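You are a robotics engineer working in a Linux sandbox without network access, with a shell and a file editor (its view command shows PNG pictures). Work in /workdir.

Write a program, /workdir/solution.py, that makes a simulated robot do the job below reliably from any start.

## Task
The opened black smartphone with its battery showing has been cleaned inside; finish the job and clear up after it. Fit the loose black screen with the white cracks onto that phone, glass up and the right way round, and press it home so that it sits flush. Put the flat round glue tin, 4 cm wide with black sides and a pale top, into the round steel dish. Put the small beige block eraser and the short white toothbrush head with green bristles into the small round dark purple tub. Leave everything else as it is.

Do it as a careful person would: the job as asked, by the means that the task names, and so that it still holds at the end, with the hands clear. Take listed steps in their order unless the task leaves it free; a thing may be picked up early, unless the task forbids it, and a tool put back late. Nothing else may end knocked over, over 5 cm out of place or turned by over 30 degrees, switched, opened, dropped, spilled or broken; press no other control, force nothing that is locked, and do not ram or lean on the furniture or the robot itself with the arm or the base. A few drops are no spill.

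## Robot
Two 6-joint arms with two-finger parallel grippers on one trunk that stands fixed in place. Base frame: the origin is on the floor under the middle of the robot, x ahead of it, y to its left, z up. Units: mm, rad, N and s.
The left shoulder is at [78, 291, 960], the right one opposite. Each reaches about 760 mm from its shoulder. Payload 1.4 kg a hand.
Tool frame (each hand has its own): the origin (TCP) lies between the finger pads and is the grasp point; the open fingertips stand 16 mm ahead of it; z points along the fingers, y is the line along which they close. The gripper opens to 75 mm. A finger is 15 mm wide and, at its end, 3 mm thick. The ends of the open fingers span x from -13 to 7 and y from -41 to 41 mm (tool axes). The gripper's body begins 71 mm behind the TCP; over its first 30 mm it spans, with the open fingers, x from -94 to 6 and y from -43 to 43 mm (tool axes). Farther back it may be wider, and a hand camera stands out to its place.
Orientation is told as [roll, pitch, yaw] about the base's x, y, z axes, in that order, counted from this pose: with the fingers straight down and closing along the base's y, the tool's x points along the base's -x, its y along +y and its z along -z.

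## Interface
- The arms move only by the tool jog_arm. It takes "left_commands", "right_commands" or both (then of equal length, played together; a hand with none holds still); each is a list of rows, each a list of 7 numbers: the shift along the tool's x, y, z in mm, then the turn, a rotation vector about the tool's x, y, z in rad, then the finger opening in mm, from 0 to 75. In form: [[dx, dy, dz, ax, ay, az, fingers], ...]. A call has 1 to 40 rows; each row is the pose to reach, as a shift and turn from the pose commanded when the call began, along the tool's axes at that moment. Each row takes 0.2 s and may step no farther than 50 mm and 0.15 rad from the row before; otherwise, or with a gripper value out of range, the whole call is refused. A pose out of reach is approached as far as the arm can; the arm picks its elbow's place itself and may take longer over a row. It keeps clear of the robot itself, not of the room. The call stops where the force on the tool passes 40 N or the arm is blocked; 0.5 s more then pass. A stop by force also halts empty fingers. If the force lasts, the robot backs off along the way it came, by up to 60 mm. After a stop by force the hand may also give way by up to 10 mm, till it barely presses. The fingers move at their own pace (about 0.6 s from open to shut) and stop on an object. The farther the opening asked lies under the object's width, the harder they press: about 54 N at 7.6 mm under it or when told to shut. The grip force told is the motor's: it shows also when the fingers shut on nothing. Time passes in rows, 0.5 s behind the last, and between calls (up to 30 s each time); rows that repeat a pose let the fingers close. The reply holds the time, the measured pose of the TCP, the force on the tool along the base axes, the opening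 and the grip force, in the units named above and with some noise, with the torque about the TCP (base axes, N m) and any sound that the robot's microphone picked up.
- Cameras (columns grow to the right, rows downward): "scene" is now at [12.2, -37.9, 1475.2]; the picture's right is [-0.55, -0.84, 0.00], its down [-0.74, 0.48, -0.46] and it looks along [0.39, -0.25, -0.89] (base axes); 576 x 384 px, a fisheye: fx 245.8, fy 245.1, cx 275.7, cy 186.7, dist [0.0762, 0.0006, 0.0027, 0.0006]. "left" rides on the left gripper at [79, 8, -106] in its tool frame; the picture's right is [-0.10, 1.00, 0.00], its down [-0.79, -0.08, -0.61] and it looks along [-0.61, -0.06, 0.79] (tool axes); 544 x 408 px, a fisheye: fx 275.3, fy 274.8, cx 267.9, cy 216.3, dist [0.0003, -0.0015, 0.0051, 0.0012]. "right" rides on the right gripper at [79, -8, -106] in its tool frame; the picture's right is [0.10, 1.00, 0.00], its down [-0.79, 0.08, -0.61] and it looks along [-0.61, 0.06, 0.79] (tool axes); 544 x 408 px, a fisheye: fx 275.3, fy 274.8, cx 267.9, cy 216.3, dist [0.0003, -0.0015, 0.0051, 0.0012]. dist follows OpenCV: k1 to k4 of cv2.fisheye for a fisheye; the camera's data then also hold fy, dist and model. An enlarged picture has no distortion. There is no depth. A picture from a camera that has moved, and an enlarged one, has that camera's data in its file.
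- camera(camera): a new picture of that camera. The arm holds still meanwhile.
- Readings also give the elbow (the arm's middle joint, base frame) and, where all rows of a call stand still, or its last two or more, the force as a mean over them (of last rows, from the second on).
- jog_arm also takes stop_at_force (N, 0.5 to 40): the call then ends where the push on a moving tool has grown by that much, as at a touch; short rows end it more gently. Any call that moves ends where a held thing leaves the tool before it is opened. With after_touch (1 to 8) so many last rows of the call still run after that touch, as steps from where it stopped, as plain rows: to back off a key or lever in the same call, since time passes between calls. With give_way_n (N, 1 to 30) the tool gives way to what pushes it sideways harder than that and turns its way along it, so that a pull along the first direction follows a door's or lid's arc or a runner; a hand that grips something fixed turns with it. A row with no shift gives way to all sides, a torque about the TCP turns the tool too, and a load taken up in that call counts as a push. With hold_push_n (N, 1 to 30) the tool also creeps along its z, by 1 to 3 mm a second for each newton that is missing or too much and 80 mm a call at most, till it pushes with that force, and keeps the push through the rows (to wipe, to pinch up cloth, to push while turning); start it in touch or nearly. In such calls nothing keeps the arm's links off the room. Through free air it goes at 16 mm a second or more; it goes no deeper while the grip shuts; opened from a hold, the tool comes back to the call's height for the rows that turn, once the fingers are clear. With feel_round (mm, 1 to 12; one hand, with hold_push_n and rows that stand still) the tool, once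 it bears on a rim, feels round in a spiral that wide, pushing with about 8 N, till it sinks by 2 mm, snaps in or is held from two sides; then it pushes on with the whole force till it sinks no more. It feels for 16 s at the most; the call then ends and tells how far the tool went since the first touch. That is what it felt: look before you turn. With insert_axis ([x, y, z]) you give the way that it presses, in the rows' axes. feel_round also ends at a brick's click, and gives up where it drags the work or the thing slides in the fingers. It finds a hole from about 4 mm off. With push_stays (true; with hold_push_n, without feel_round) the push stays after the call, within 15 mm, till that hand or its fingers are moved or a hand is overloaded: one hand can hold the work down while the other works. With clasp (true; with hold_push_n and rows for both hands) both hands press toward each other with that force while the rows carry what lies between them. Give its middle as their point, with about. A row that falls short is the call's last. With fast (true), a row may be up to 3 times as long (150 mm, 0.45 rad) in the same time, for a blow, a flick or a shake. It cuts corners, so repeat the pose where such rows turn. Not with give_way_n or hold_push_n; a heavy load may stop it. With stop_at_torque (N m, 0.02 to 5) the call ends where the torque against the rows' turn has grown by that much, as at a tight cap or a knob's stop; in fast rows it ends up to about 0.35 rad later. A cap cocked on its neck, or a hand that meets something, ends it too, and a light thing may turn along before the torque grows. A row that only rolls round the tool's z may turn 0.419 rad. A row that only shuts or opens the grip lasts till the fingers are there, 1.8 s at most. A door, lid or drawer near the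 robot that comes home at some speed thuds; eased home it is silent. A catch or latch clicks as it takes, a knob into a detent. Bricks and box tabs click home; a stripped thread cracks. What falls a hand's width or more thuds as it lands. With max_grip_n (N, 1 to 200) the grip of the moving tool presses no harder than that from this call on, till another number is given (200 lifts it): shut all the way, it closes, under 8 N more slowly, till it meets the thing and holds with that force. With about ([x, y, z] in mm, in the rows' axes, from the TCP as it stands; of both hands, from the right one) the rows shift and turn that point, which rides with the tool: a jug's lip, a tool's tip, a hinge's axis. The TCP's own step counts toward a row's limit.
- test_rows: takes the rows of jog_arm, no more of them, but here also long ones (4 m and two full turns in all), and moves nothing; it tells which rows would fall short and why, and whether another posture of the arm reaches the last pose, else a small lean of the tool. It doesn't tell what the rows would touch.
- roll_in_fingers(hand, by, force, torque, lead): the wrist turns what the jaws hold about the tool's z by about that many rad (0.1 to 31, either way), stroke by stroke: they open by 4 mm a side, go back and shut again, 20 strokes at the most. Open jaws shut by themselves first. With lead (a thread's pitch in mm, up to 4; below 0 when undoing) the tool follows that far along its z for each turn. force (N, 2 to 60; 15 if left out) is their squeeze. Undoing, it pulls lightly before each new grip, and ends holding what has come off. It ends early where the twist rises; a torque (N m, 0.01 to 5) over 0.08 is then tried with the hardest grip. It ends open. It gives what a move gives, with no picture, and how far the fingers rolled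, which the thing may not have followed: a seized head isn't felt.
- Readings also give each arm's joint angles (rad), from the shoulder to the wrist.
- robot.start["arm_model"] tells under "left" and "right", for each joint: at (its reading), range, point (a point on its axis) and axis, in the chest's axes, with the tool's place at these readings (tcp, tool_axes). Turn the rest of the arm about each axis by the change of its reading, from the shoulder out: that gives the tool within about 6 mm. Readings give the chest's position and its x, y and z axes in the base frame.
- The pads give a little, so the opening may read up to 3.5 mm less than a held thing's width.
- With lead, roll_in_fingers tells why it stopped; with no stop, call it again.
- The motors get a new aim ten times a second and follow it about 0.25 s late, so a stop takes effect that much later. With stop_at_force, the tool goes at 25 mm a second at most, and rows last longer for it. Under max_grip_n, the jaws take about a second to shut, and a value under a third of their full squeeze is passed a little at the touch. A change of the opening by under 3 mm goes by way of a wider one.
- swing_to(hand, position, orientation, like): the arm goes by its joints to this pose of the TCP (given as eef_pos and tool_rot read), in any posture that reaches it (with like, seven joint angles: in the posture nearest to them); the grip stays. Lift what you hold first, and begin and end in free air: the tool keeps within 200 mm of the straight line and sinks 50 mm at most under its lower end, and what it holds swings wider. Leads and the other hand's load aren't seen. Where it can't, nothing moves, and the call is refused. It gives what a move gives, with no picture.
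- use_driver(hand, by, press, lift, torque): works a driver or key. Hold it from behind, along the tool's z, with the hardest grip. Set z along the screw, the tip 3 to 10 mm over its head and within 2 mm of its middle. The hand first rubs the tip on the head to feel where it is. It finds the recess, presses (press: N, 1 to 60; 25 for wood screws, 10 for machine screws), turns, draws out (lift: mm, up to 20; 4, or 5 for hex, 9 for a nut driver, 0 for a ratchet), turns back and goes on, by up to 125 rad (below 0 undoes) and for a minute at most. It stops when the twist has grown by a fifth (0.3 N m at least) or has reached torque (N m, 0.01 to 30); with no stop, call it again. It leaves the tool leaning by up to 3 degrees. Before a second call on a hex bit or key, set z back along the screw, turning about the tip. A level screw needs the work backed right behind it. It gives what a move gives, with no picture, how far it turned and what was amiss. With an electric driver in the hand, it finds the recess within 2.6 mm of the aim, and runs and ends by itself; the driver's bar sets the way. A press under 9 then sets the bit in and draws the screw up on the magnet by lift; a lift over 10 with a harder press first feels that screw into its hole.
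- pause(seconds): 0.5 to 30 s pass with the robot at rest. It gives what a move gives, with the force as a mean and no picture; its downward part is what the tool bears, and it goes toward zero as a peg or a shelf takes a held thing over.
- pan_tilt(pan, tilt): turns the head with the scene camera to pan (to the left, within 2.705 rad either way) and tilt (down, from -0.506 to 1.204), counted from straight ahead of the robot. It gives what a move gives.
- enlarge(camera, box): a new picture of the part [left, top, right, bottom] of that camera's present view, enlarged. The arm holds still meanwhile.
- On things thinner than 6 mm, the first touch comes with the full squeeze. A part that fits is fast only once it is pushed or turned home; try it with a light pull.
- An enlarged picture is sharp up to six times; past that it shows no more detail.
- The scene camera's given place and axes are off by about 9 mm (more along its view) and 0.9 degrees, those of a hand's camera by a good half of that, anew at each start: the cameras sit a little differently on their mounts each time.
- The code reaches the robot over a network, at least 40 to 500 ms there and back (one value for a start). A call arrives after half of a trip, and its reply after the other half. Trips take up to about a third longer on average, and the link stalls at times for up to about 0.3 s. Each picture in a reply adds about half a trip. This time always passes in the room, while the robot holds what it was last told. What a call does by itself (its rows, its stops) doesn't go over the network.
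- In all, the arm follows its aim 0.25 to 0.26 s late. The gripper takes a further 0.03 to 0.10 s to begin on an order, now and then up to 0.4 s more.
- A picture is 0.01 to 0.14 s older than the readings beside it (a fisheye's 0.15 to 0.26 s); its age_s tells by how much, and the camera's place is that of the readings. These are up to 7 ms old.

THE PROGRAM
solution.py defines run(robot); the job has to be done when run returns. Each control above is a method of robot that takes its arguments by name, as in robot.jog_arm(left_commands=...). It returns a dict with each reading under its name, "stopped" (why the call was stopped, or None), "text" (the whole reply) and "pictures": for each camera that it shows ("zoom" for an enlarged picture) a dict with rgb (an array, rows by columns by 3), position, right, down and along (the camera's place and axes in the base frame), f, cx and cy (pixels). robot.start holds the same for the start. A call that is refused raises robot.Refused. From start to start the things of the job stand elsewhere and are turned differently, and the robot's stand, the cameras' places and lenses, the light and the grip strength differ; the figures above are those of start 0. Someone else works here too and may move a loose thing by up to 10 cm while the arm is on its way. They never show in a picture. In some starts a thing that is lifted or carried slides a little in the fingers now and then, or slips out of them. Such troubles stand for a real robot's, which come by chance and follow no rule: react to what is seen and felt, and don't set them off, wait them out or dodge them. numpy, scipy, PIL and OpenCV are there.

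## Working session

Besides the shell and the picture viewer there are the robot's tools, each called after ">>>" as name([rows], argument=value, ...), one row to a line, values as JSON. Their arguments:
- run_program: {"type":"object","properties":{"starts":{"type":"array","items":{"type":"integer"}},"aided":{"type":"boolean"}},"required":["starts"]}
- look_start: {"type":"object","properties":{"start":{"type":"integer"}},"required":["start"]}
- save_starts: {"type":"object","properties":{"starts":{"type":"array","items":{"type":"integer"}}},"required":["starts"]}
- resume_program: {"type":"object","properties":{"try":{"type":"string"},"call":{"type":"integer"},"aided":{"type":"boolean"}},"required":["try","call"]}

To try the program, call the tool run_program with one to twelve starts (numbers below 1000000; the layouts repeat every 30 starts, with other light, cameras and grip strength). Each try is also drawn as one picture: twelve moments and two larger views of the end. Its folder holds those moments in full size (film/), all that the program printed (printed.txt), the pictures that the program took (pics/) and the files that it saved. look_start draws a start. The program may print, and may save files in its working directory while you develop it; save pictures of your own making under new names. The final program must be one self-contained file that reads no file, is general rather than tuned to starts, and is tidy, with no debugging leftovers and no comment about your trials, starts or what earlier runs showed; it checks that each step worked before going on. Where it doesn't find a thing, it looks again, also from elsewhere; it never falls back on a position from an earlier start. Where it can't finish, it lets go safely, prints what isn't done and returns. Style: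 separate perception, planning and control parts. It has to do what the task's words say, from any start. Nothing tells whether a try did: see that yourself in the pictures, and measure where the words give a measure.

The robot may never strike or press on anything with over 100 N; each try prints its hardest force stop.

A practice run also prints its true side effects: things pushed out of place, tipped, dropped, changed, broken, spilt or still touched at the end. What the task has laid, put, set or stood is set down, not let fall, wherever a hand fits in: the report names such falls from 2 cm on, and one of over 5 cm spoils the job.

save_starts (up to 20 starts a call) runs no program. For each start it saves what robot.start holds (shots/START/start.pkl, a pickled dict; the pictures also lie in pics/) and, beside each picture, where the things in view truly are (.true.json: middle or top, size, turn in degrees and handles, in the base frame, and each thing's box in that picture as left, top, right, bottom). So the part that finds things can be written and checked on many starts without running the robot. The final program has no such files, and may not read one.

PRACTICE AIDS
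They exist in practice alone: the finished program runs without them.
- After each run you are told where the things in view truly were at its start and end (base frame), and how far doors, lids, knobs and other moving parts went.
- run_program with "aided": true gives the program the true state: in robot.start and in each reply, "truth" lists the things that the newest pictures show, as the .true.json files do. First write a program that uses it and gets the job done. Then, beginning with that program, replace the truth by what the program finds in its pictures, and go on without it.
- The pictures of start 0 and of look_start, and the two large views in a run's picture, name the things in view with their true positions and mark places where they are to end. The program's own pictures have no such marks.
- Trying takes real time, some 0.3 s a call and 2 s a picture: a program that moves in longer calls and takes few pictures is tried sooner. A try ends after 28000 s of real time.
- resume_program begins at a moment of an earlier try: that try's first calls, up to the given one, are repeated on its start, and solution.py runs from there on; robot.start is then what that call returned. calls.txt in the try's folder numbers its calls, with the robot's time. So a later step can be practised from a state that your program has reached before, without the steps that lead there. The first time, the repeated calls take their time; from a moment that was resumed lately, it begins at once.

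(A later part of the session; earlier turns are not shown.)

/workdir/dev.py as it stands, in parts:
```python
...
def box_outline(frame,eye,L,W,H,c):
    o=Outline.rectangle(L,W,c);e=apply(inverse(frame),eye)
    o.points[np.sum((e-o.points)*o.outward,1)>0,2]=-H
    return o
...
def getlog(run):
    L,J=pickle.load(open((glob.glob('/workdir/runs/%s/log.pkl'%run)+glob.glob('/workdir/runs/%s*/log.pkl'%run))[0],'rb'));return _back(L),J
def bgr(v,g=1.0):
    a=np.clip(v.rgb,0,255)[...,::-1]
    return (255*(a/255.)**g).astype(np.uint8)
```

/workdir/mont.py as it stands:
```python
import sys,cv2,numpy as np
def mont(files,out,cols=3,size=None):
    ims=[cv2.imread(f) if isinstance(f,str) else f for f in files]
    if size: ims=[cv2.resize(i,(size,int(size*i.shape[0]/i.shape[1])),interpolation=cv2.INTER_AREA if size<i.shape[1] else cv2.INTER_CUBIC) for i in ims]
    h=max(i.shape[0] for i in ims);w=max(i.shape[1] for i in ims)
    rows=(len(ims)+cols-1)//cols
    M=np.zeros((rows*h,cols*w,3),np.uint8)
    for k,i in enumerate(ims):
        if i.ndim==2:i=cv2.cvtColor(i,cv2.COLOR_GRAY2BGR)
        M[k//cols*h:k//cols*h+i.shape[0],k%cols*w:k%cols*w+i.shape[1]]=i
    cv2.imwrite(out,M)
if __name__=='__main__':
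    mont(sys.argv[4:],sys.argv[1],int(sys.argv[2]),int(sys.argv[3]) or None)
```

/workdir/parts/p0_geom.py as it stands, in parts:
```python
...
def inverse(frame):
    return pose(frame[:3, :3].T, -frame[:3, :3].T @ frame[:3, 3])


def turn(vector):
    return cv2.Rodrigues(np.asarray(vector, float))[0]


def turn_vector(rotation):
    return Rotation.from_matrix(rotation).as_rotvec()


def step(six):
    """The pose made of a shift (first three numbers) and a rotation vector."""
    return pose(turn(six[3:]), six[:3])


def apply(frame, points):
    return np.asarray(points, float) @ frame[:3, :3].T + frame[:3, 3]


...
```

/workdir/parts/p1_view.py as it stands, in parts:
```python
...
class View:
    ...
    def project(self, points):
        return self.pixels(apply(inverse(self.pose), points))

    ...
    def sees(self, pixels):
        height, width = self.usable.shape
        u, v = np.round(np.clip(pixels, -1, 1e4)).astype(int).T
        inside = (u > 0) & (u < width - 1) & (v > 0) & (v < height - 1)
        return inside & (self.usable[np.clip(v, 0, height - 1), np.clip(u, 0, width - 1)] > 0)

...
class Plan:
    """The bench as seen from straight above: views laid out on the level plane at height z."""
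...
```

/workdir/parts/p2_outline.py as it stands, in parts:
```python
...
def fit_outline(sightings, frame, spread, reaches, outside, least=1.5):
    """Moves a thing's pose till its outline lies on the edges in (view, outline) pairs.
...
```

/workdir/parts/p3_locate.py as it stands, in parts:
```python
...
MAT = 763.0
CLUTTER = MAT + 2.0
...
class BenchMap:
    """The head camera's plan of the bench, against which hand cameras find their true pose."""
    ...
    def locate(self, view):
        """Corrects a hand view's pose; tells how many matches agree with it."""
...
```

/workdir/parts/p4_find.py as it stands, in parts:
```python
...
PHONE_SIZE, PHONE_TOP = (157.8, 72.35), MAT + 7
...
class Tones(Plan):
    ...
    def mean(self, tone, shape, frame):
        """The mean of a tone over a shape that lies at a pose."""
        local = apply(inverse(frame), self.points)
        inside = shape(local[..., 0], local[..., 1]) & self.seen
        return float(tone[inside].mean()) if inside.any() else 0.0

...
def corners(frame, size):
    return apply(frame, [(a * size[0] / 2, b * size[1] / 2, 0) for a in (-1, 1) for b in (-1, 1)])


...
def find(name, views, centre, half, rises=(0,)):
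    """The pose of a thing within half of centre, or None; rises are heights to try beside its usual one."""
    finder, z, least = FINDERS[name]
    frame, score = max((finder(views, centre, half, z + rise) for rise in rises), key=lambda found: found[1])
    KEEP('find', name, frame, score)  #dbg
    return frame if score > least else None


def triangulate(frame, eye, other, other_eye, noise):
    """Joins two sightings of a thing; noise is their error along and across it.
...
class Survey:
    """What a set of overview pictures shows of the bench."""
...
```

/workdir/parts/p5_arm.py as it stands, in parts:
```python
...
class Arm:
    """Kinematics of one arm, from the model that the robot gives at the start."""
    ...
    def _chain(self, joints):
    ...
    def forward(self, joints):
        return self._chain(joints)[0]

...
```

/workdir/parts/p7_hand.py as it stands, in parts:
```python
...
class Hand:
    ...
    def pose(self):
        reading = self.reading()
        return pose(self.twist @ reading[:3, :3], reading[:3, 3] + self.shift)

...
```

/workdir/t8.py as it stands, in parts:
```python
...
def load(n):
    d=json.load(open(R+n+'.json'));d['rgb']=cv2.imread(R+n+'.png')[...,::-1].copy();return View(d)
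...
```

```bash
cd /workdir && cat > a.py <<'E'
from dev import *
out={}
for s in (11,13,2):
    L,J=getlog('024_start%d'%s)
    tiles=[k[1] for k in L if k[0]=='tiles'][0];M=BenchMap(tiles,Survey.CENTRE,Survey.HALF)
    for k in L:
        if k[0]=='cal':
            _,side,view,picpose,rd,q,mount,cmd=k
            n=M.locate(view);p1=view.pose.copy();n2=M.locate(view)
            out.setdefault((s,side),[]).append(dict(n=n2,cam=view.pose.copy(),p1=p1,rd=rd,q=q,mount=mount,cmd=cmd,picpose=picpose))
pickle.dump(out,open('v/cal.pkl','wb'))
E
python3 a.py; cat > b.py <<'E'
from dev import *
out=pickle.load(open('v/cal.pkl','rb'))
for (s,side),D in out.items():
    start=pickle.load(open('shots/%d/start.pkl'%s,'rb'));A=Arm(start,side)
    print(s,side,[d['n'] for d in D])
    D=[d for d in D if d['n']>=60]
    def grav(q):
        f,ax,pt=A._chain(q)
        # masses at points
        P=[(pt[1]+pt[2])/2,(pt[2]+pt[3])/2,pt[4],apply(f,[-20,0,-90])];m=[1.2,1.0,.5,.8];first=[1,2,3,5]
        return np.array([sum(mm*np.cross(p-pt[j],[0,0,-9.81e-3])@ax[j] for p,mm,fi in zip(P,m,first) if fi>=j) for j in range(6)])
    def res(x,mode):
        r=[]
        for d in D:
            q=d['q']+x[:6]
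            if 'g' in mode: q=q+x[18:24]*grav(d['q'])
            if 'b' in mode: q=q+x[24:30]*np.clip((d['cmd']-d['q'])/0.01,-1,1)
            T=pose(turn(x[9:12]) if 'R' in mode else None,x[6:9])@A.forward(q)
            if 'm' in mode: T=T@step(x[12:18])
            G=d['cam']@inverse(d['mount'])
            r.append(np.r_[G[:3,3]-T[:3,3],100*turn_vector(G[:3,:3]@T[:3,:3].T)])
        return np.array(r)
    sp=np.r_[[.05]*6,[15]*3,[.015]*3,[3]*3,[.02]*3,[.01]*6,[.005]*6]
    r0=res(np.zeros(30),'');print('   raw mean',r0.mean(0),'sd',r0.std(0))
    for mode in ('','R','Rm','Rmg'):
        f=least_squares(lambda x:np.r_[res(x,mode).ravel(),x/sp],np.zeros(30),x_scale=sp,loss='soft_l1')
        r=res(f.x,mode);print('  ',mode,'sd',np.round(r.std(0),1),'dq',np.round(np.degrees(f.x[:6]),1),'t',np.round(f.x[6:9]),'m',np.round(f.x[12:15],1),np.round(np.degrees(f.x[15:18]),1), np.round(1000*f.x[18:24]) if 'g' in mode else '')
E
python3 b.py
```

```text
11 left [125, 162, 161, 131, 160, 169, 122, 129, 139, 136, 158, 164, 182, 148, 120, 110]
   raw mean [ 3.021  0.187  1.866 -0.64  -5.783  3.896] sd [1.164 1.583 2.472 1.013 0.62  0.448]
    sd [1.1 1.5 0.9 0.4 0.3 0.4] dq [ 0.3  0.4  0.1 -3.3  2.7  1.4] t [-9.  4.  1.] m [0. 0. 0.] [0. 0. 0.] 
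   R sd [1.  1.3 0.5 0.4 0.3 0.4] dq [ 0.2  1.2  0.1 -3.2  2.3  1.6] t [ 9.  3. -1.] m [0. 0. 0.] [0. 0. 0.] 
   Rm sd [0.9 1.2 0.5 0.4 0.3 0.4] dq [ 0.2  0.8  0.  -2.8  2.3  1.5] t [ 4.  7. -3.] m [-2.2 -0.2  0.3] [ 0.  -0.4 -0.2] 
   Rmg sd [0.8 1.1 0.5 0.3 0.4 0.4] dq [ 0.2 -1.  -0.3 -2.5  2.3  1.5] t [ 5.  6. -9.] m [-1.8 -0.5  1. ] [ 0.  -0.1 -0.2] [-0.  1.  2.  5. -2.  0.]
11 right [93, 134, 138, 90, 129, 124, 149, 145, 148, 109, 151, 121, 139, 151, 129, 130]
   raw mean [  8.689  -6.173 -12.962  -3.792   7.584   3.191] sd [2.593 4.842 4.367 1.681 1.37  0.51 ]
    sd [1.4 1.9 1.4 0.4 0.5 0.4] dq [-0.2  0.1  0.4  4.6 -1.1 -1.9] t [27.  4. -6.] m [0. 0. 0.] [0. 0. 0.] 
   R sd [1.3 1.5 0.8 0.4 0.5 0.4] dq [-0.6  1.6  0.2  4.8 -1.8 -1.8] t [54.  6. -9.] m [0. 0. 0.] [0. 0. 0.] 
   Rm sd [1.3 1.3 0.8 0.5 0.6 0.4] dq [-0.5  1.5  0.4  4.9 -1.9 -1.6] t [52.  5. -7.] m [-1.2 -1.   0.9] [ 0.1 -0.5 -0.1] 
   Rmg sd [1.2 1.1 0.8 0.5 0.6 0.4] dq [-0.5 -2.   1.1  6.  -1.7 -1.6] t [ 47.   3. -17.] m [-1.2 -0.6  1.2] [-0.  -0.4 -0.2] [ 0.  3. -2.  7.  0.  0.]
13 left [109, 138, 128, 108, 183, 120, 120, 136, 158, 149, 147, 121, 102, 91, 146, 130]
   raw mean [ 2.038  9.055  7.684 -3.583 -7.981  2.471] sd [1.158 2.21  2.532 0.801 0.447 0.271]
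    sd [0.9 1.2 0.7 0.4 0.5 0.3] dq [-0.6 -0.2  0.1 -4.6  1.3  0.1] t [-17.  12.  -2.] m [0. 0. 0.] [0. 0. 0.] 
   R sd [0.8 1.1 0.4 0.3 0.4 0.3] dq [-0.6  1.   0.  -4.6  0.9  0.4] t [ 5.  6. -2.] m [0. 0. 0.] [0. 0. 0.] 
   Rm sd [0.8 1.1 0.3 0.2 0.3 0.3] dq [-0.5  0.6 -0.  -4.1  0.9  0.3] t [-1. 11. -1.] m [-0.7  0.3  0.5] [-0.1 -0.7 -0.1] 
   Rmg sd [0.8 1.1 0.3 0.2 0.3 0.3] dq [-0.6 -0.7 -0.2 -3.7  0.8  0.3] t [-1. 10. -6.] m [-0.7  0.2  0.4] [-0.1 -0.6 -0.1] [ 0.  1.  1.  1. -1.  0.]
13 right [131, 118, 142, 149, 111, 158, 99, 155, 145, 134, 153, 156, 163, 57, 125, 154]
   raw mean [ 6.285 22.544  2.924  7.152 -7.495 -5.635] sd [2.799 1.632 4.768 1.543 1.365 1.131]
    sd [0.8 2.  0.8 0.3 0.5 0.3] dq [ 1.   0.  -0.3 -5.1 -0.2  4.8] t [-9.  2. -3.] m [0. 0. 0.] [0. 0. 0.] 
   R sd [0.8 1.8 0.5 0.4 0.5 0.2] dq [ 0.6  1.  -0.3 -4.9 -0.8  5. ] t [10.  0. -6.] m [0. 0. 0.] [0. 0. 0.] 
   Rm sd [0.7 1.6 0.6 0.3 0.5 0.2] dq [ 0.5  1.4 -0.6 -4.8 -0.9  4.5] t [10.  0. -5.] m [ 1.5  0.8 -2.1] [-0.  -0.4  0.3] 
   Rmg sd [0.6 1.3 0.5 0.4 0.3 0.2] dq [ 0.6 -2.6  0.8 -3.8 -0.9  4.6] t [ 11.  -0. -15.] m [ 1.5  1.  -0.7] [ 0.  -0.2  0.3] [-0.  3. -4.  9.  0. -0.]
2 left [104, 142, 99, 105, 130, 102, 133, 154, 174, 136, 118, 121, 116, 151, 166, 163]
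   raw mean [13.18   1.966 -5.21   4.522 -2.886 -2.823] sd [1.004 1.463 1.548 0.685 0.593 0.604]
    sd [0.9 1.2 1.9 0.5 0.6 0.4] dq [ 0.6  0.3  0.1  0.1  2.  -2.5] t [13. -1. -3.] m [0. 0. 0.] [0. 0. 0.] 
   R sd [0.9 1.1 0.5 0.4 0.5 0.4] dq [ 0.4  0.7  0.1  0.5  1.  -1.8] t [37.  7. -9.] m [0. 0. 0.] [0. 0. 0.] 
   Rm sd [0.8 1.1 0.4 0.4 0.4 0.3] dq [ 0.4  0.1  0.2  0.8  1.1 -1.7] t [28. 13. -9.] m [0.1 1.2 0.2] [ 0.1 -0.6  0.1] 
   Rmg sd [0.8 1.1 0.4 0.4 0.4 0.3] dq [ 0.3 -0.  -0.3  0.6  1.1 -1.7] t [28. 12. -8.] m [0.4 1.2 0.7] [ 0.1 -0.5  0.1] [ 0.  0.  2.  2. -1.  0.]
2 right [128, 155, 139, 66, 119, 134, 90, 111, 101, 123, 164, 126, 139, 109, 120, 159]
   raw mean [ 13.209 -12.54  -11.003  -2.09    3.95   -1.861] sd [2.879 3.169 3.151 1.198 0.887 0.489]
    sd [1.4 1.8 1.5 0.5 0.7 0.4] dq [-0.8 -0.7  0.4  3.3 -0.2  0.5] t [ 22.  -1. -11.] m [0. 0. 0.] [0. 0. 0.] 
   R sd [1.4 1.4 1.3 0.3 0.7 0.3] dq [-1.1  1.1  0.2  3.1 -0.9  0.6] t [ 49.   3. -11.] m [0. 0. 0.] [0. 0. 0.] 
   Rm sd [1.3 1.3 1.1 0.5 0.5 0.3] dq [-1.   1.3  0.1  3.5 -0.7  0.6] t [47.  4. -8.] m [0.2 0.1 0.1] [-0.3 -0.8  0.1] 
   Rmg sd [1.3 1.2 0.9 0.4 0.6 0.3] dq [-0.9 -1.7  0.7  4.2 -0.5  0.7] t [ 47.   3. -17.] m [ 0.2 -0.2  0.5] [-0.4 -0.5  0.1] [-0.  2. -1.  5. -1.  0.]
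```

```bash
cd /workdir
cat > b.py <<'E'
from dev import *
out=pickle.load(open('v/cal.pkl','rb'))
C=pose(None,(500,0,763))
sp=np.r_[0.012,0.012,0.006,0.06,0.04,0.05,13,9,6,0.008,0.012,0.008]
rng=np.random.default_rng(0)
R={1:[],2:[],4:[],'raw':[]}
for (s,side),D in out.items():
    start=pickle.load(open('shots/%d/start.pkl'%s,'rb'));A=Arm(start,side)
    def res(x,D):
        r=[]
        for d in D:
            T=C@step(x[6:])@inverse(C)@A.forward(d['q']+x[:6]);G=d['cam']@inverse(d['mount'])
            r.append(np.r_[G[:3,3]-T[:3,3],np.degrees(turn_vector(G[:3,:3]@T[:3,:3].T))])
        return np.array(r)
    f=least_squares(lambda x:np.r_[(res(x,D)/[1.3,1.3,1,.3,.3,.3]).ravel(),x/sp],np.zeros(12),x_scale=sp);print(s,side,np.degrees(f.x[:6]).round(1),f.x[6:9].round(1),np.degrees(f.x[9:]).round(1))
    for k in (1,2,4):
        for rep in range(8):
            idx=rng.permutation(len(D));tr=[D[i] for i in idx[:k]];te=[D[i] for i in idx[k:]]
            f=least_squares(lambda x:np.r_[(res(x,tr)/[1.3,1.3,1,.3,.3,.3]).ravel(),x/sp],np.zeros(12),x_scale=sp)
            R[k].append(res(f.x,te))
            if k==1: R['raw'].append(res(np.zeros(12),te)-res(np.zeros(12),tr))
for k,v in R.items(): v=np.vstack(v);print(k,'rms',np.sqrt((v**2).mean(0)).round(2),'max',np.abs(v).max(0).round(1))
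for s in (11,13,2):
    L,J=getlog('024_start%d'%s)
    tiles=[k[1] for k in L if k[0]=='tiles'][0];S=Survey(tiles)
    E=[];E2=[]
    for side in ('left','right'):
        for k,d in zip([k for k in L if k[0]=='cal' and k[1]==side],out[(s,side)]):
            v=k[2];v.pose=d['cam'];P=S.things['phone']
            if v.sees(v.project(corners(P,PHONE_SIZE))).all():
                o=box_outline(P,v.pose[:3,3],*PHONE_SIZE,0,11);e=apply(inverse(P),v.pose[:3,3])
                o.points[np.sum((e-o.points)*o.outward,1)>0,2]=-5
                f,sh=fit_outline([(v,o)],P,np.array([6,6,8,.003,.003,.03]),(4,2,1),cyanness)
                if sh>.6:E.append(f[:3,3]-P[:3,3])
            T=S.things['tin']
            if v.sees(v.project(corners(T,(50,50)))).all():
                f=find('tin',[v],T[:3,3],40,(0,-3,3))
                if f is not None:
                    t,m=triangulate(T,S.eye,f,v.pose[:3,3],(.8,.8))
                    if m<3:E2.append(t[:3,3]-T[:3,3])
    print(s,'phone',len(E),np.median(E,0),np.std(E,0),'tin',len(E2),np.median(E2,0),np.std(E2,0))
E
python3 b.py
```

```text
11 left [ 0.2  0.6  0.1 -3.1  2.2  1.7] [-6.1  3.4  2.8] [ 0.2 -0.8 -0.1]
11 right [-0.4  1.  -0.1  5.  -1.8 -2. ] [29.5  3.8 -0.7] [-0.1 -1.2 -0.1]
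13 left [-0.6  0.4 -0.1 -4.4  0.9  0.3] [-13.9  12.4   3.7] [-0.1 -1.   0.1]
13 right [ 0.6  0.7 -0.2 -4.9 -0.8  4.9] [-6.3  3.8  2.8] [-0.1 -1.   0.2]
2 left [ 0.4  0.6  0.   0.6  1.1 -1.7] [18.  -0.3  2.6] [ 0.4 -1.4 -0.3]
2 right [-0.6  0.8 -0.   3.2 -0.7  0.8] [25.4 -2.3 -0.4] [ 0.1 -1.3 -0.1]
1 rms [1.85 2.62 2.13 0.46 0.51 0.34] max [6.  8.9 6.5 1.7 2.  1.2]
2 rms [1.57 2.12 1.48 0.33 0.41 0.26] max [4.7 6.1 5.2 1.4 1.4 0.8]
4 rms [1.39 1.75 1.14 0.28 0.35 0.23] max [4.6 5.5 5.  1.2 1.2 0.7]
raw rms [2.99 4.12 5.   1.02 0.86 0.56] max [ 8.7 17.3 16.1  3.4  3.1  2.2]
11 phone 14 [ 1.648  0.1   -2.797] [0.599 0.459 0.615] tin 15 [ 0.789  0.191 -1.5  ] [0.516 0.126 0.761]
13 phone 14 [ 1.417  0.062 -2.443] [0.729 1.365 0.454] tin 16 [ 0.871  0.204 -1.488] [0.525 0.146 0.794]
2 phone 5 [ 1.069  0.485 -2.291] [0.439 1.622 0.508] tin 9 [ 0.596  0.207 -1.129] [0.554 0.358 0.984]
```

```bash
cd /workdir && cat > a.py <<'E'
from dev import *
L,J=getlog('023_start10')
T=[k[1] for k in L if k[0]=='tiles']
ims=[]
for t in (T[0],T[1],T[4],T[5]):
    for v in t: v.pose=T[0][0].pose
    ims.append(bgr(Plan(t,(500,-60),(150,150),766,0.5)))
cv2.imwrite('v/m.png',np.vstack([np.hstack(ims[:2]),np.hstack(ims[2:])])[::-1])
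E
python3 a.py; grep -E "^SURVEY" runs/023_start10/say.txt | cut -c1-200 | head -3; python3 -c "
import json;d=json.load(open('/workdir/shots/10/'+[f for f in __import__('os').listdir('/workdir/shots/10') if 'true' in f][0])) if any('true' in f for f in __import__('os').listdir('/workdir/shots/10')) else None;print(str(d)[:200])"; grep -l "chip white" -r shots pics start0 --include=*.json | head -3
```

```text
SURVEY phone [439 -90 770  87] screen [363 -87 767  89] tin [445  49 774   0] eraser [ 564 -102  772    0] brush [500  49 766 -42] tub [360  47 797   0] dish [635 -11 812   0]
SURVEY screen [448 -90 779  87] tin [458  47 774   0] eraser [ 577 -104  772    0] brush [512  49 766 -42] tub [373  46 797   0] dish [648 -12 812   0]
SURVEY screen [454 -90 779  87] tin [488  32 774   0] eraser [ 582 -103  772    0] brush [518  49 766 -44] tub [379  46 797   0] dish [654 -11 812   0]
None
```

View /workdir/v/m.png

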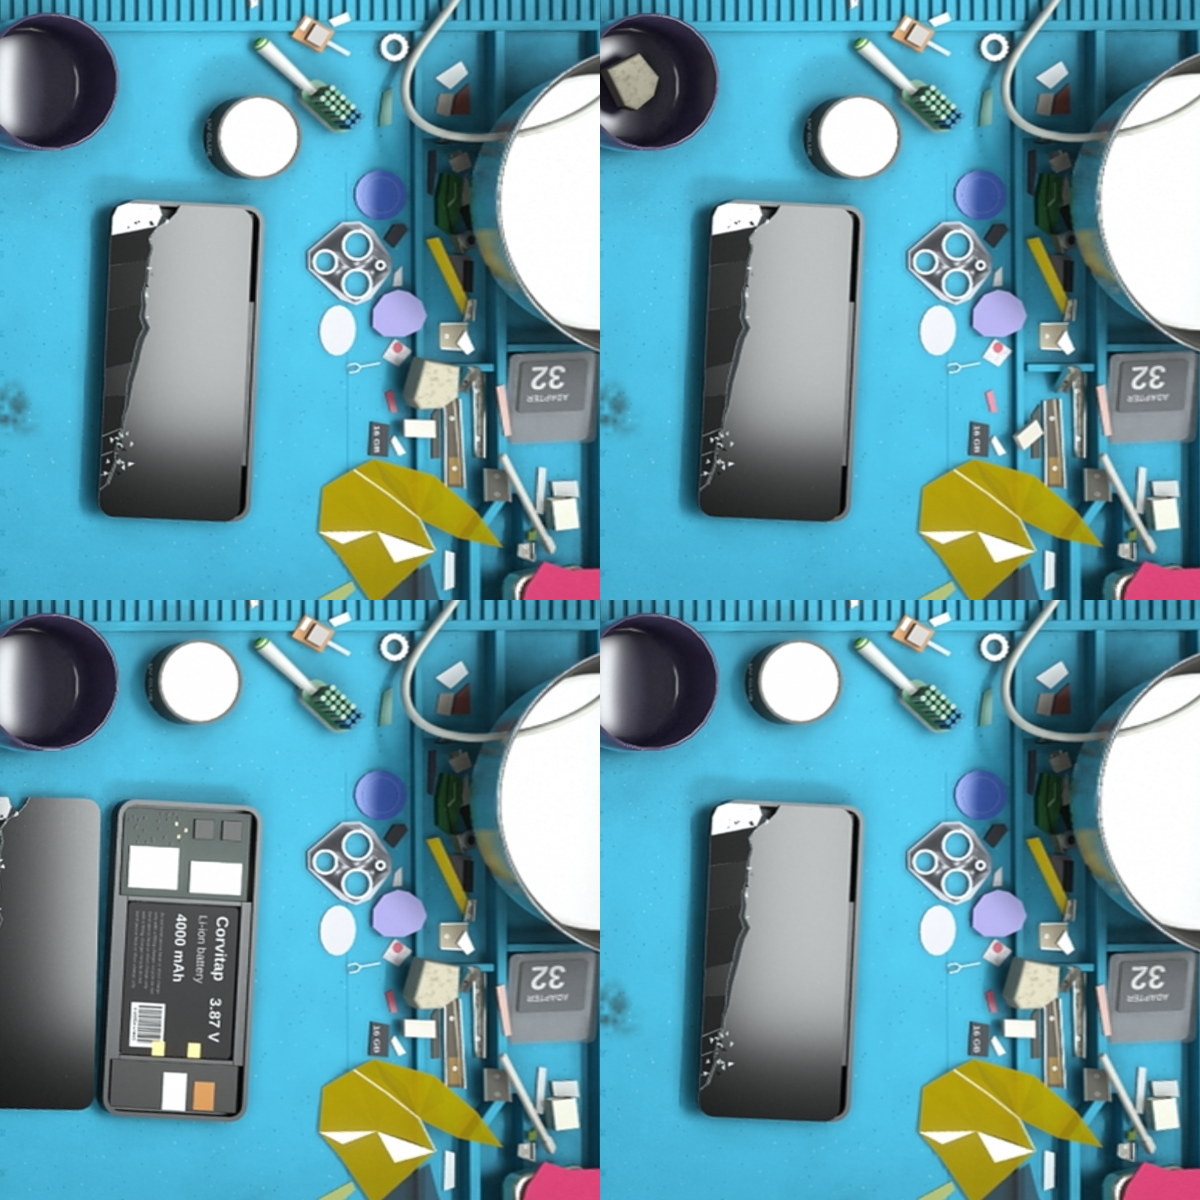

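```bash
cd /workdir && cat > a.py <<'E'
from dev import *
ims=[]
for s in (10,3,7,15):
    L,J=getlog('023_start%d'%s)
    k=[k for k in L if k[0]=='grasp' and k[1]=='eraser'][0]
    im=bgr(k[2],.8)[110:260,170:370];ims.append(cv2.resize(im,None,fx=3,fy=3,interpolation=cv2.INTER_CUBIC))
cv2.imwrite('v/m.png',np.vstack([np.hstack(ims[:2]),np.hstack(ims[2:])]))
E
python3 a.py; for s in 10 3 7 15; do grep -A4 "PLAN eraser" runs/023_start$s/say.txt | grep -E "PLAN|at grip|width" | cut -c1-130; done; python3 - <<'E'
import json,glob
f=glob.glob('/workdir/runs/023_start10/pics/*true*')+glob.glob('/workdir/pics/*true*')+glob.glob('/workdir/shots/*/*true*')+glob.glob('/workdir/shots/*/*/*true*')
print(len(f),f[:2])
E
```

```text
PLAN eraser ('right', np.float64(0.35), 0.5)
at grip [-0.4  0.1 -0.1] toe [ 581.7 -106.2  770. ] eraser=([581, -105, 773], -90, 7, [767, 779])
width 25.4 eraser=([584, -107, 773], -78, 4, [767, 778])
PLAN eraser ('right', np.float64(0.43), 0.5)
at grip [-0.8 -0.1  0.1] toe [584.2 -56.1 770.3] eraser=([581, -55, 773], -90, 7, [767, 779])
width 26.3 eraser=([583, -57, 772], -87, 6, [767, 778])
PLAN eraser ('right', np.float64(0.36), 0.5)
at grip [ 1.  -0.   1.1] toe [584.4 -99.5 768.3] eraser=([581, -105, 773], -90, 7, [767, 779])
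width 23.1 eraser=([579, -106, 772], -72, 18, [764, 781])
PLAN eraser ('left', np.float64(-0.53), 0.6)
at grip [-0.  -0.1 -0.9] toe [581.1  -8.3 770.5] eraser=([581, -5, 773], -90, 7, [767, 779])
width 24.1 eraser=([585, -5, 773], -116, 5, [767, 778])
90 ['/workdir/shots/3/pics/000_scene.true.json', '/workdir/shots/3/pics/000_right.true.json']
```

View /workdir/v/m.png

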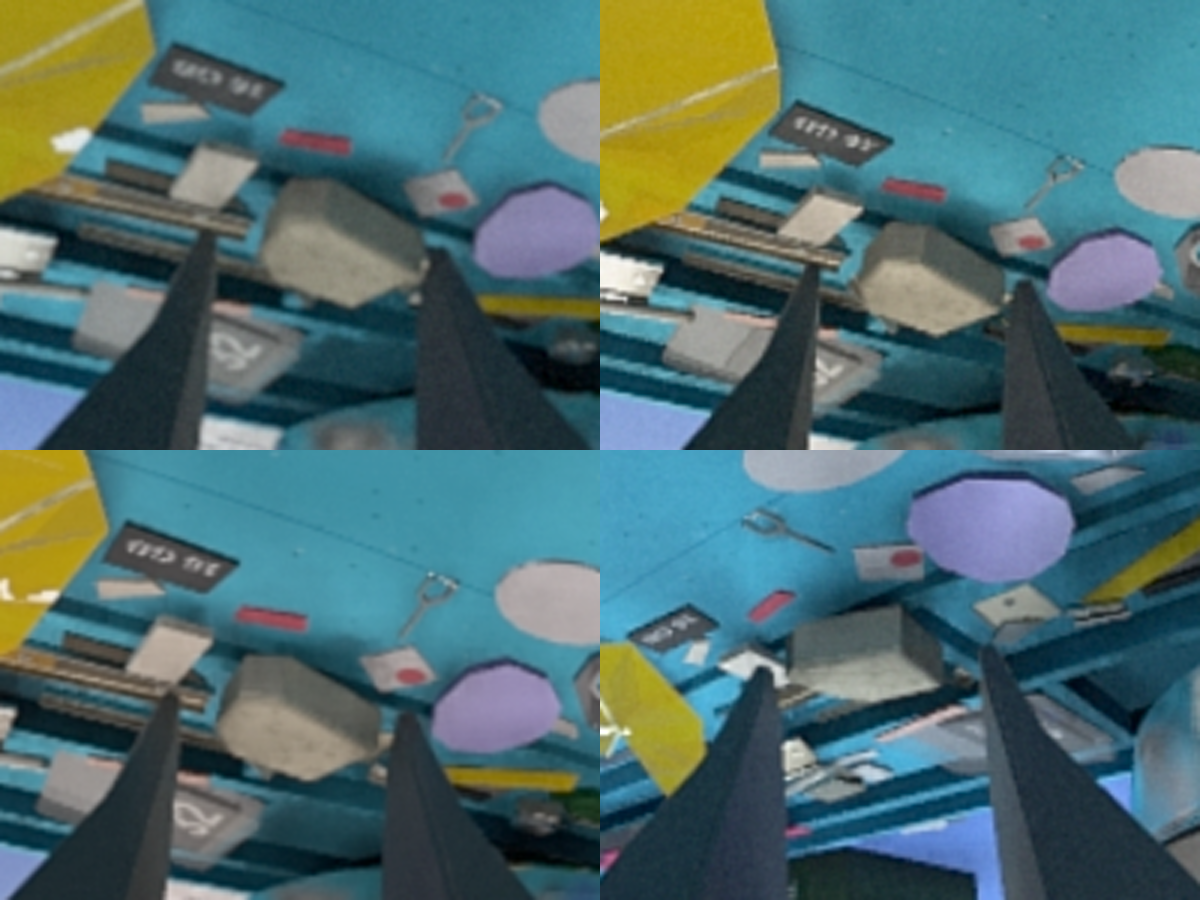

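```bash
cd /workdir
cat > a.py <<'E'
from dev import *
L,J=getlog('023_start2')
for i in range(len(J)-7,len(J)):
    side,cmd,q,sag,f,qr,rd,fw,tq=J[i]
    print(i,'cmd',cmd.round(2),'read',qr.round(2),rd[:3,3].round(),f)
E
python3 a.py; tail -4 runs/023_start2/say.txt | cut -c1-150;  for s in 3 7 12 13 11 15; do grep -A9 "PLAN brush" runs/023_start$s/say.txt | grep -E "PLAN|width|lowered|let go" | cut -c1-170; done
```

```text
63 cmd [0.51 0.99 1.11 0.64 1.59 0.  ] read [ 0.5   0.99  1.1   0.64  1.59 -0.  ] [532. -44. 795.] [2.5, -0.2, 0.0]
64 cmd [0.98 0.74 1.41 0.6  1.62 0.  ] read [0.98 0.73 1.41 0.61 1.61 0.  ] [338. 100. 836.] [1.2, 0.6, 1.1]
65 cmd [0.52 1.15 0.69 1.   1.58 0.1 ] read [0.52 1.14 0.7  1.   1.59 0.09] [528. -27. 822.] [-6.5, -2.7, -0.9]
66 cmd [0.52 1.15 0.73 0.96 1.58 0.1 ] read [0.53 1.15 0.73 0.97 1.59 0.09] [526. -28. 810.] [-4.8, -2.7, -0.3]
67 cmd [0.52 1.15 0.73 0.96 1.58 0.1 ] read [0.53 1.15 0.73 0.97 1.59 0.09] [526. -28. 810.] [-5.5, -3.2, 0.4]
68 cmd [0.53 1.27 0.24 1.35 1.59 0.1 ] read [0.53 1.19 0.38 1.27 1.59 0.09] [525. -28. 876.] [-7.7, -4.5, 0.8]
69 cmd [-0.   -0.37  1.4   1.35  1.57 -0.  ] read [0.53 1.22 0.42 1.29 1.58 0.09] [510. -35. 848.] [8.2, 4.7, -0.3]
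carried [338.7  89.5 812. ] eraser=([346, 81, 811], -61, 4, [806, 817])
sight tub n 25 d [  2.8 -20.1  -9. ] mis 17.7 shift [  4.3 -26.8 -22.7]
HALTED the tub has moved
!! 209.6 stopped in row 3 (right hand): the force on the tool passed its limit at 40 N (the readings are from after the stop); the commanded pose is n
PLAN brush ('left', 0, 0.5)
width 9.2 brush=([526, 93, 769], -43, 1, [763, 776])
lowered [-0.2 -0.4 -0.2] [367.   88.  795.1] low 773.2724785076615 brush=([378, 87, 793], -12, 30, [772, 815]) tub=([383, 88, 781], -78, 2, [763, 798])
let go brush=([378, 90, 791], -11, 33, [769, 813]) tub=([383, 88, 781], -78, 2, [763, 798])
PLAN brush ('left', 0, 0.6)
width 8.8 brush=([522, 42, 769], -42, 1, [763, 776])
lowered [-0.8  0.4 -1.9] [379.1  58.6 801.7] low 777.2465458692236 brush=([384, 49, 794], -12, 41, [771, 818]) tub=([390, 49, 780], -90, 2, [763, 797])
let go brush=([385, 60, 787], 3, 89, [766, 808]) tub=([390, 49, 780], -90, 2, [763, 797])
PLAN brush ('left', 0, 0.5)
width 9.2 brush=([523, 93, 769], -43, 0, [763, 776])
lowered [-0.6 -0.7 -0.8] [377.  104.1 794.1] low 769.7113163013308 brush=([380, 96, 793], -31, 34, [770, 816]) tub=([385, 93, 781], 167, 2, [763, 799])
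let go brush=([381, 97, 790], -37, 31, [768, 811]) tub=([385, 93, 781], 167, 2, [763, 799])
PLAN brush ('left', 0, 0.5)
width 5.2 brush=([525, 45, 769], -44, 1, [763, 776])
lowered [0.4 0.1 0.6] [378.8  54.8 800.8] low 779.5241413065243 brush=([379, 58, 796], -15, 30, [775, 817]) tub=([384, 58, 781], -89, 0, [765, 797])
let go brush=([380, 59, 789], -18, 29, [768, 810]) tub=([384, 58, 781], -89, 0, [765, 797])
PLAN brush ('left', 0, 0.5)
width 5.2 brush=([523, 94, 769], -43, 0, [763, 776])
lowered [-1.7 -0.3 -1.4] [370.5 120.3 798. ] low 776.962010430053 brush=([387, 94, 794], -30, 29, [774, 815]) tub=([387, 94, 781], -91, 0, [765, 797])
let go brush=([386, 94, 786], -30, 10, [774, 798]) tub=([387, 94, 781], -91, 0, [765, 797])
PLAN brush ('left', 0, 0.5)
width 9.2 brush=([524, 144, 769], -44, 1, [763, 776])
lowered [-0.4 -0.8 -0.9] [389.6 145.9 796. ] low 771.701694371723 brush=([395, 146, 793], -25, 35, [769, 816]) tub=([392, 148, 780], -88, 2, [763, 797])
let go brush=([391, 149, 783], -33, 2, [776, 791]) tub=([392, 148, 780], -88, 2, [763, 797])
```

```bash
cd /workdir; ls; cat mk.sh; wc -l parts/*; cat dev.py
```

```text
__pycache__
a.py
b.py
dev.py
mk.sh
mont.py
parts
pics
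runs
shots
solution.py
start0
t1.py
t10.py
t11.py
t2.py
t3.py
t4.py
t5.py
t6.py
t7.py
t8.py
t9.py
tab.py
v
#!/bin/bash
cd /workdir; cat parts/p[0-9]*.py parts/x_debug.py "$@" > solution.py; python3 -m py_compile solution.py
  101 parts/base0.py
   21 parts/e1.py
   32 parts/e2.py
   27 parts/e3.py
   36 parts/e4.py
   72 parts/e5.py
   88 parts/e6.py
   34 parts/e7.py
   20 parts/e8.py
   79 parts/p0_geom.py
   89 parts/p1_view.py
  113 parts/p2_outline.py
  140 parts/p3_locate.py
  269 parts/p4_find.py
   60 parts/p5_arm.py
  221 parts/p6_plan.py
  209 parts/p7_hand.py
  308 parts/p8_job.py
   44 parts/x_debug.py
 1963 total
import glob,pickle,sys,time
KEPT=[]
def KEEP(*a): KEPT.append(a)
def SAY(*a): print(*a)
for _f in sorted(glob.glob('/workdir/parts/p[0-9]*.py')): exec(compile(open(_f).read(),_f,'exec'))
from mont import mont
np.set_printoptions(precision=3,suppress=True,linewidth=200)
rpy=lambda r:Rotation.from_euler('xyz',r).as_matrix()@DOWN
tool=lambda r,h:pose(rpy(r[h+'_tool_rot']),r[h+'_eef_pos'])
six=lambda T:np.r_[T[:3,3],np.degrees(turn_vector(T[:3,:3]))]
def draw(view,pts,im=None,col=(0,0,255),k=1):
    if im is None: im=cv2.resize(view.rgb[...,::-1].copy(),None,fx=k,fy=k,interpolation=cv2.INTER_CUBIC)
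    for u,v in view.project(pts):
        if abs(u)<5000 and abs(v)<5000: cv2.circle(im,(int(((u+.5)*k-.5)*16),int(((v+.5)*k-.5)*16)),10,col,-1,cv2.LINE_AA,4)
    return im
def calib(log,h):
    vs=[]
    for hh,r,z in log['fing']:
        if hh==h:
            v=View(z);v.pose=vs[0][0].pose if vs else inverse(tool(r,h))@v.pose
            if r[h+'_width']>30: vs.append((v,finger_outline(r[h+'_width'])))
    F,sh=fit_outline(vs,np.eye(4),np.array([5,5,5,.007,.007,.007]),(12,7,3,1.5,.8),brightness)
    return inverse(F)@vs[0][0].pose,sh
def box_outline(frame,eye,L,W,H,c):
    o=Outline.rectangle(L,W,c);e=apply(inverse(frame),eye)
    o.points[np.sum((e-o.points)*o.outward,1)>0,2]=-H
    return o
def _back(a):
    if isinstance(a,dict) and '_view' in a:
        v=View.__new__(View);v.__dict__.update(a['_view']);return v
    if isinstance(a,list): return [_back(x) for x in a]
    if isinstance(a,dict): return {k:_back(x) for k,x in a.items()}
    return a
def getlog(run):
    L,J=pickle.load(open((glob.glob('/workdir/runs/%s/log.pkl'%run)+glob.glob('/workdir/runs/%s*/log.pkl'%run))[0],'rb'));return _back(L),J
def bgr(v,g=1.0):
    a=np.clip(v.rgb,0,255)[...,::-1]
    return (255*(a/255.)**g).astype(np.uint8)
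```

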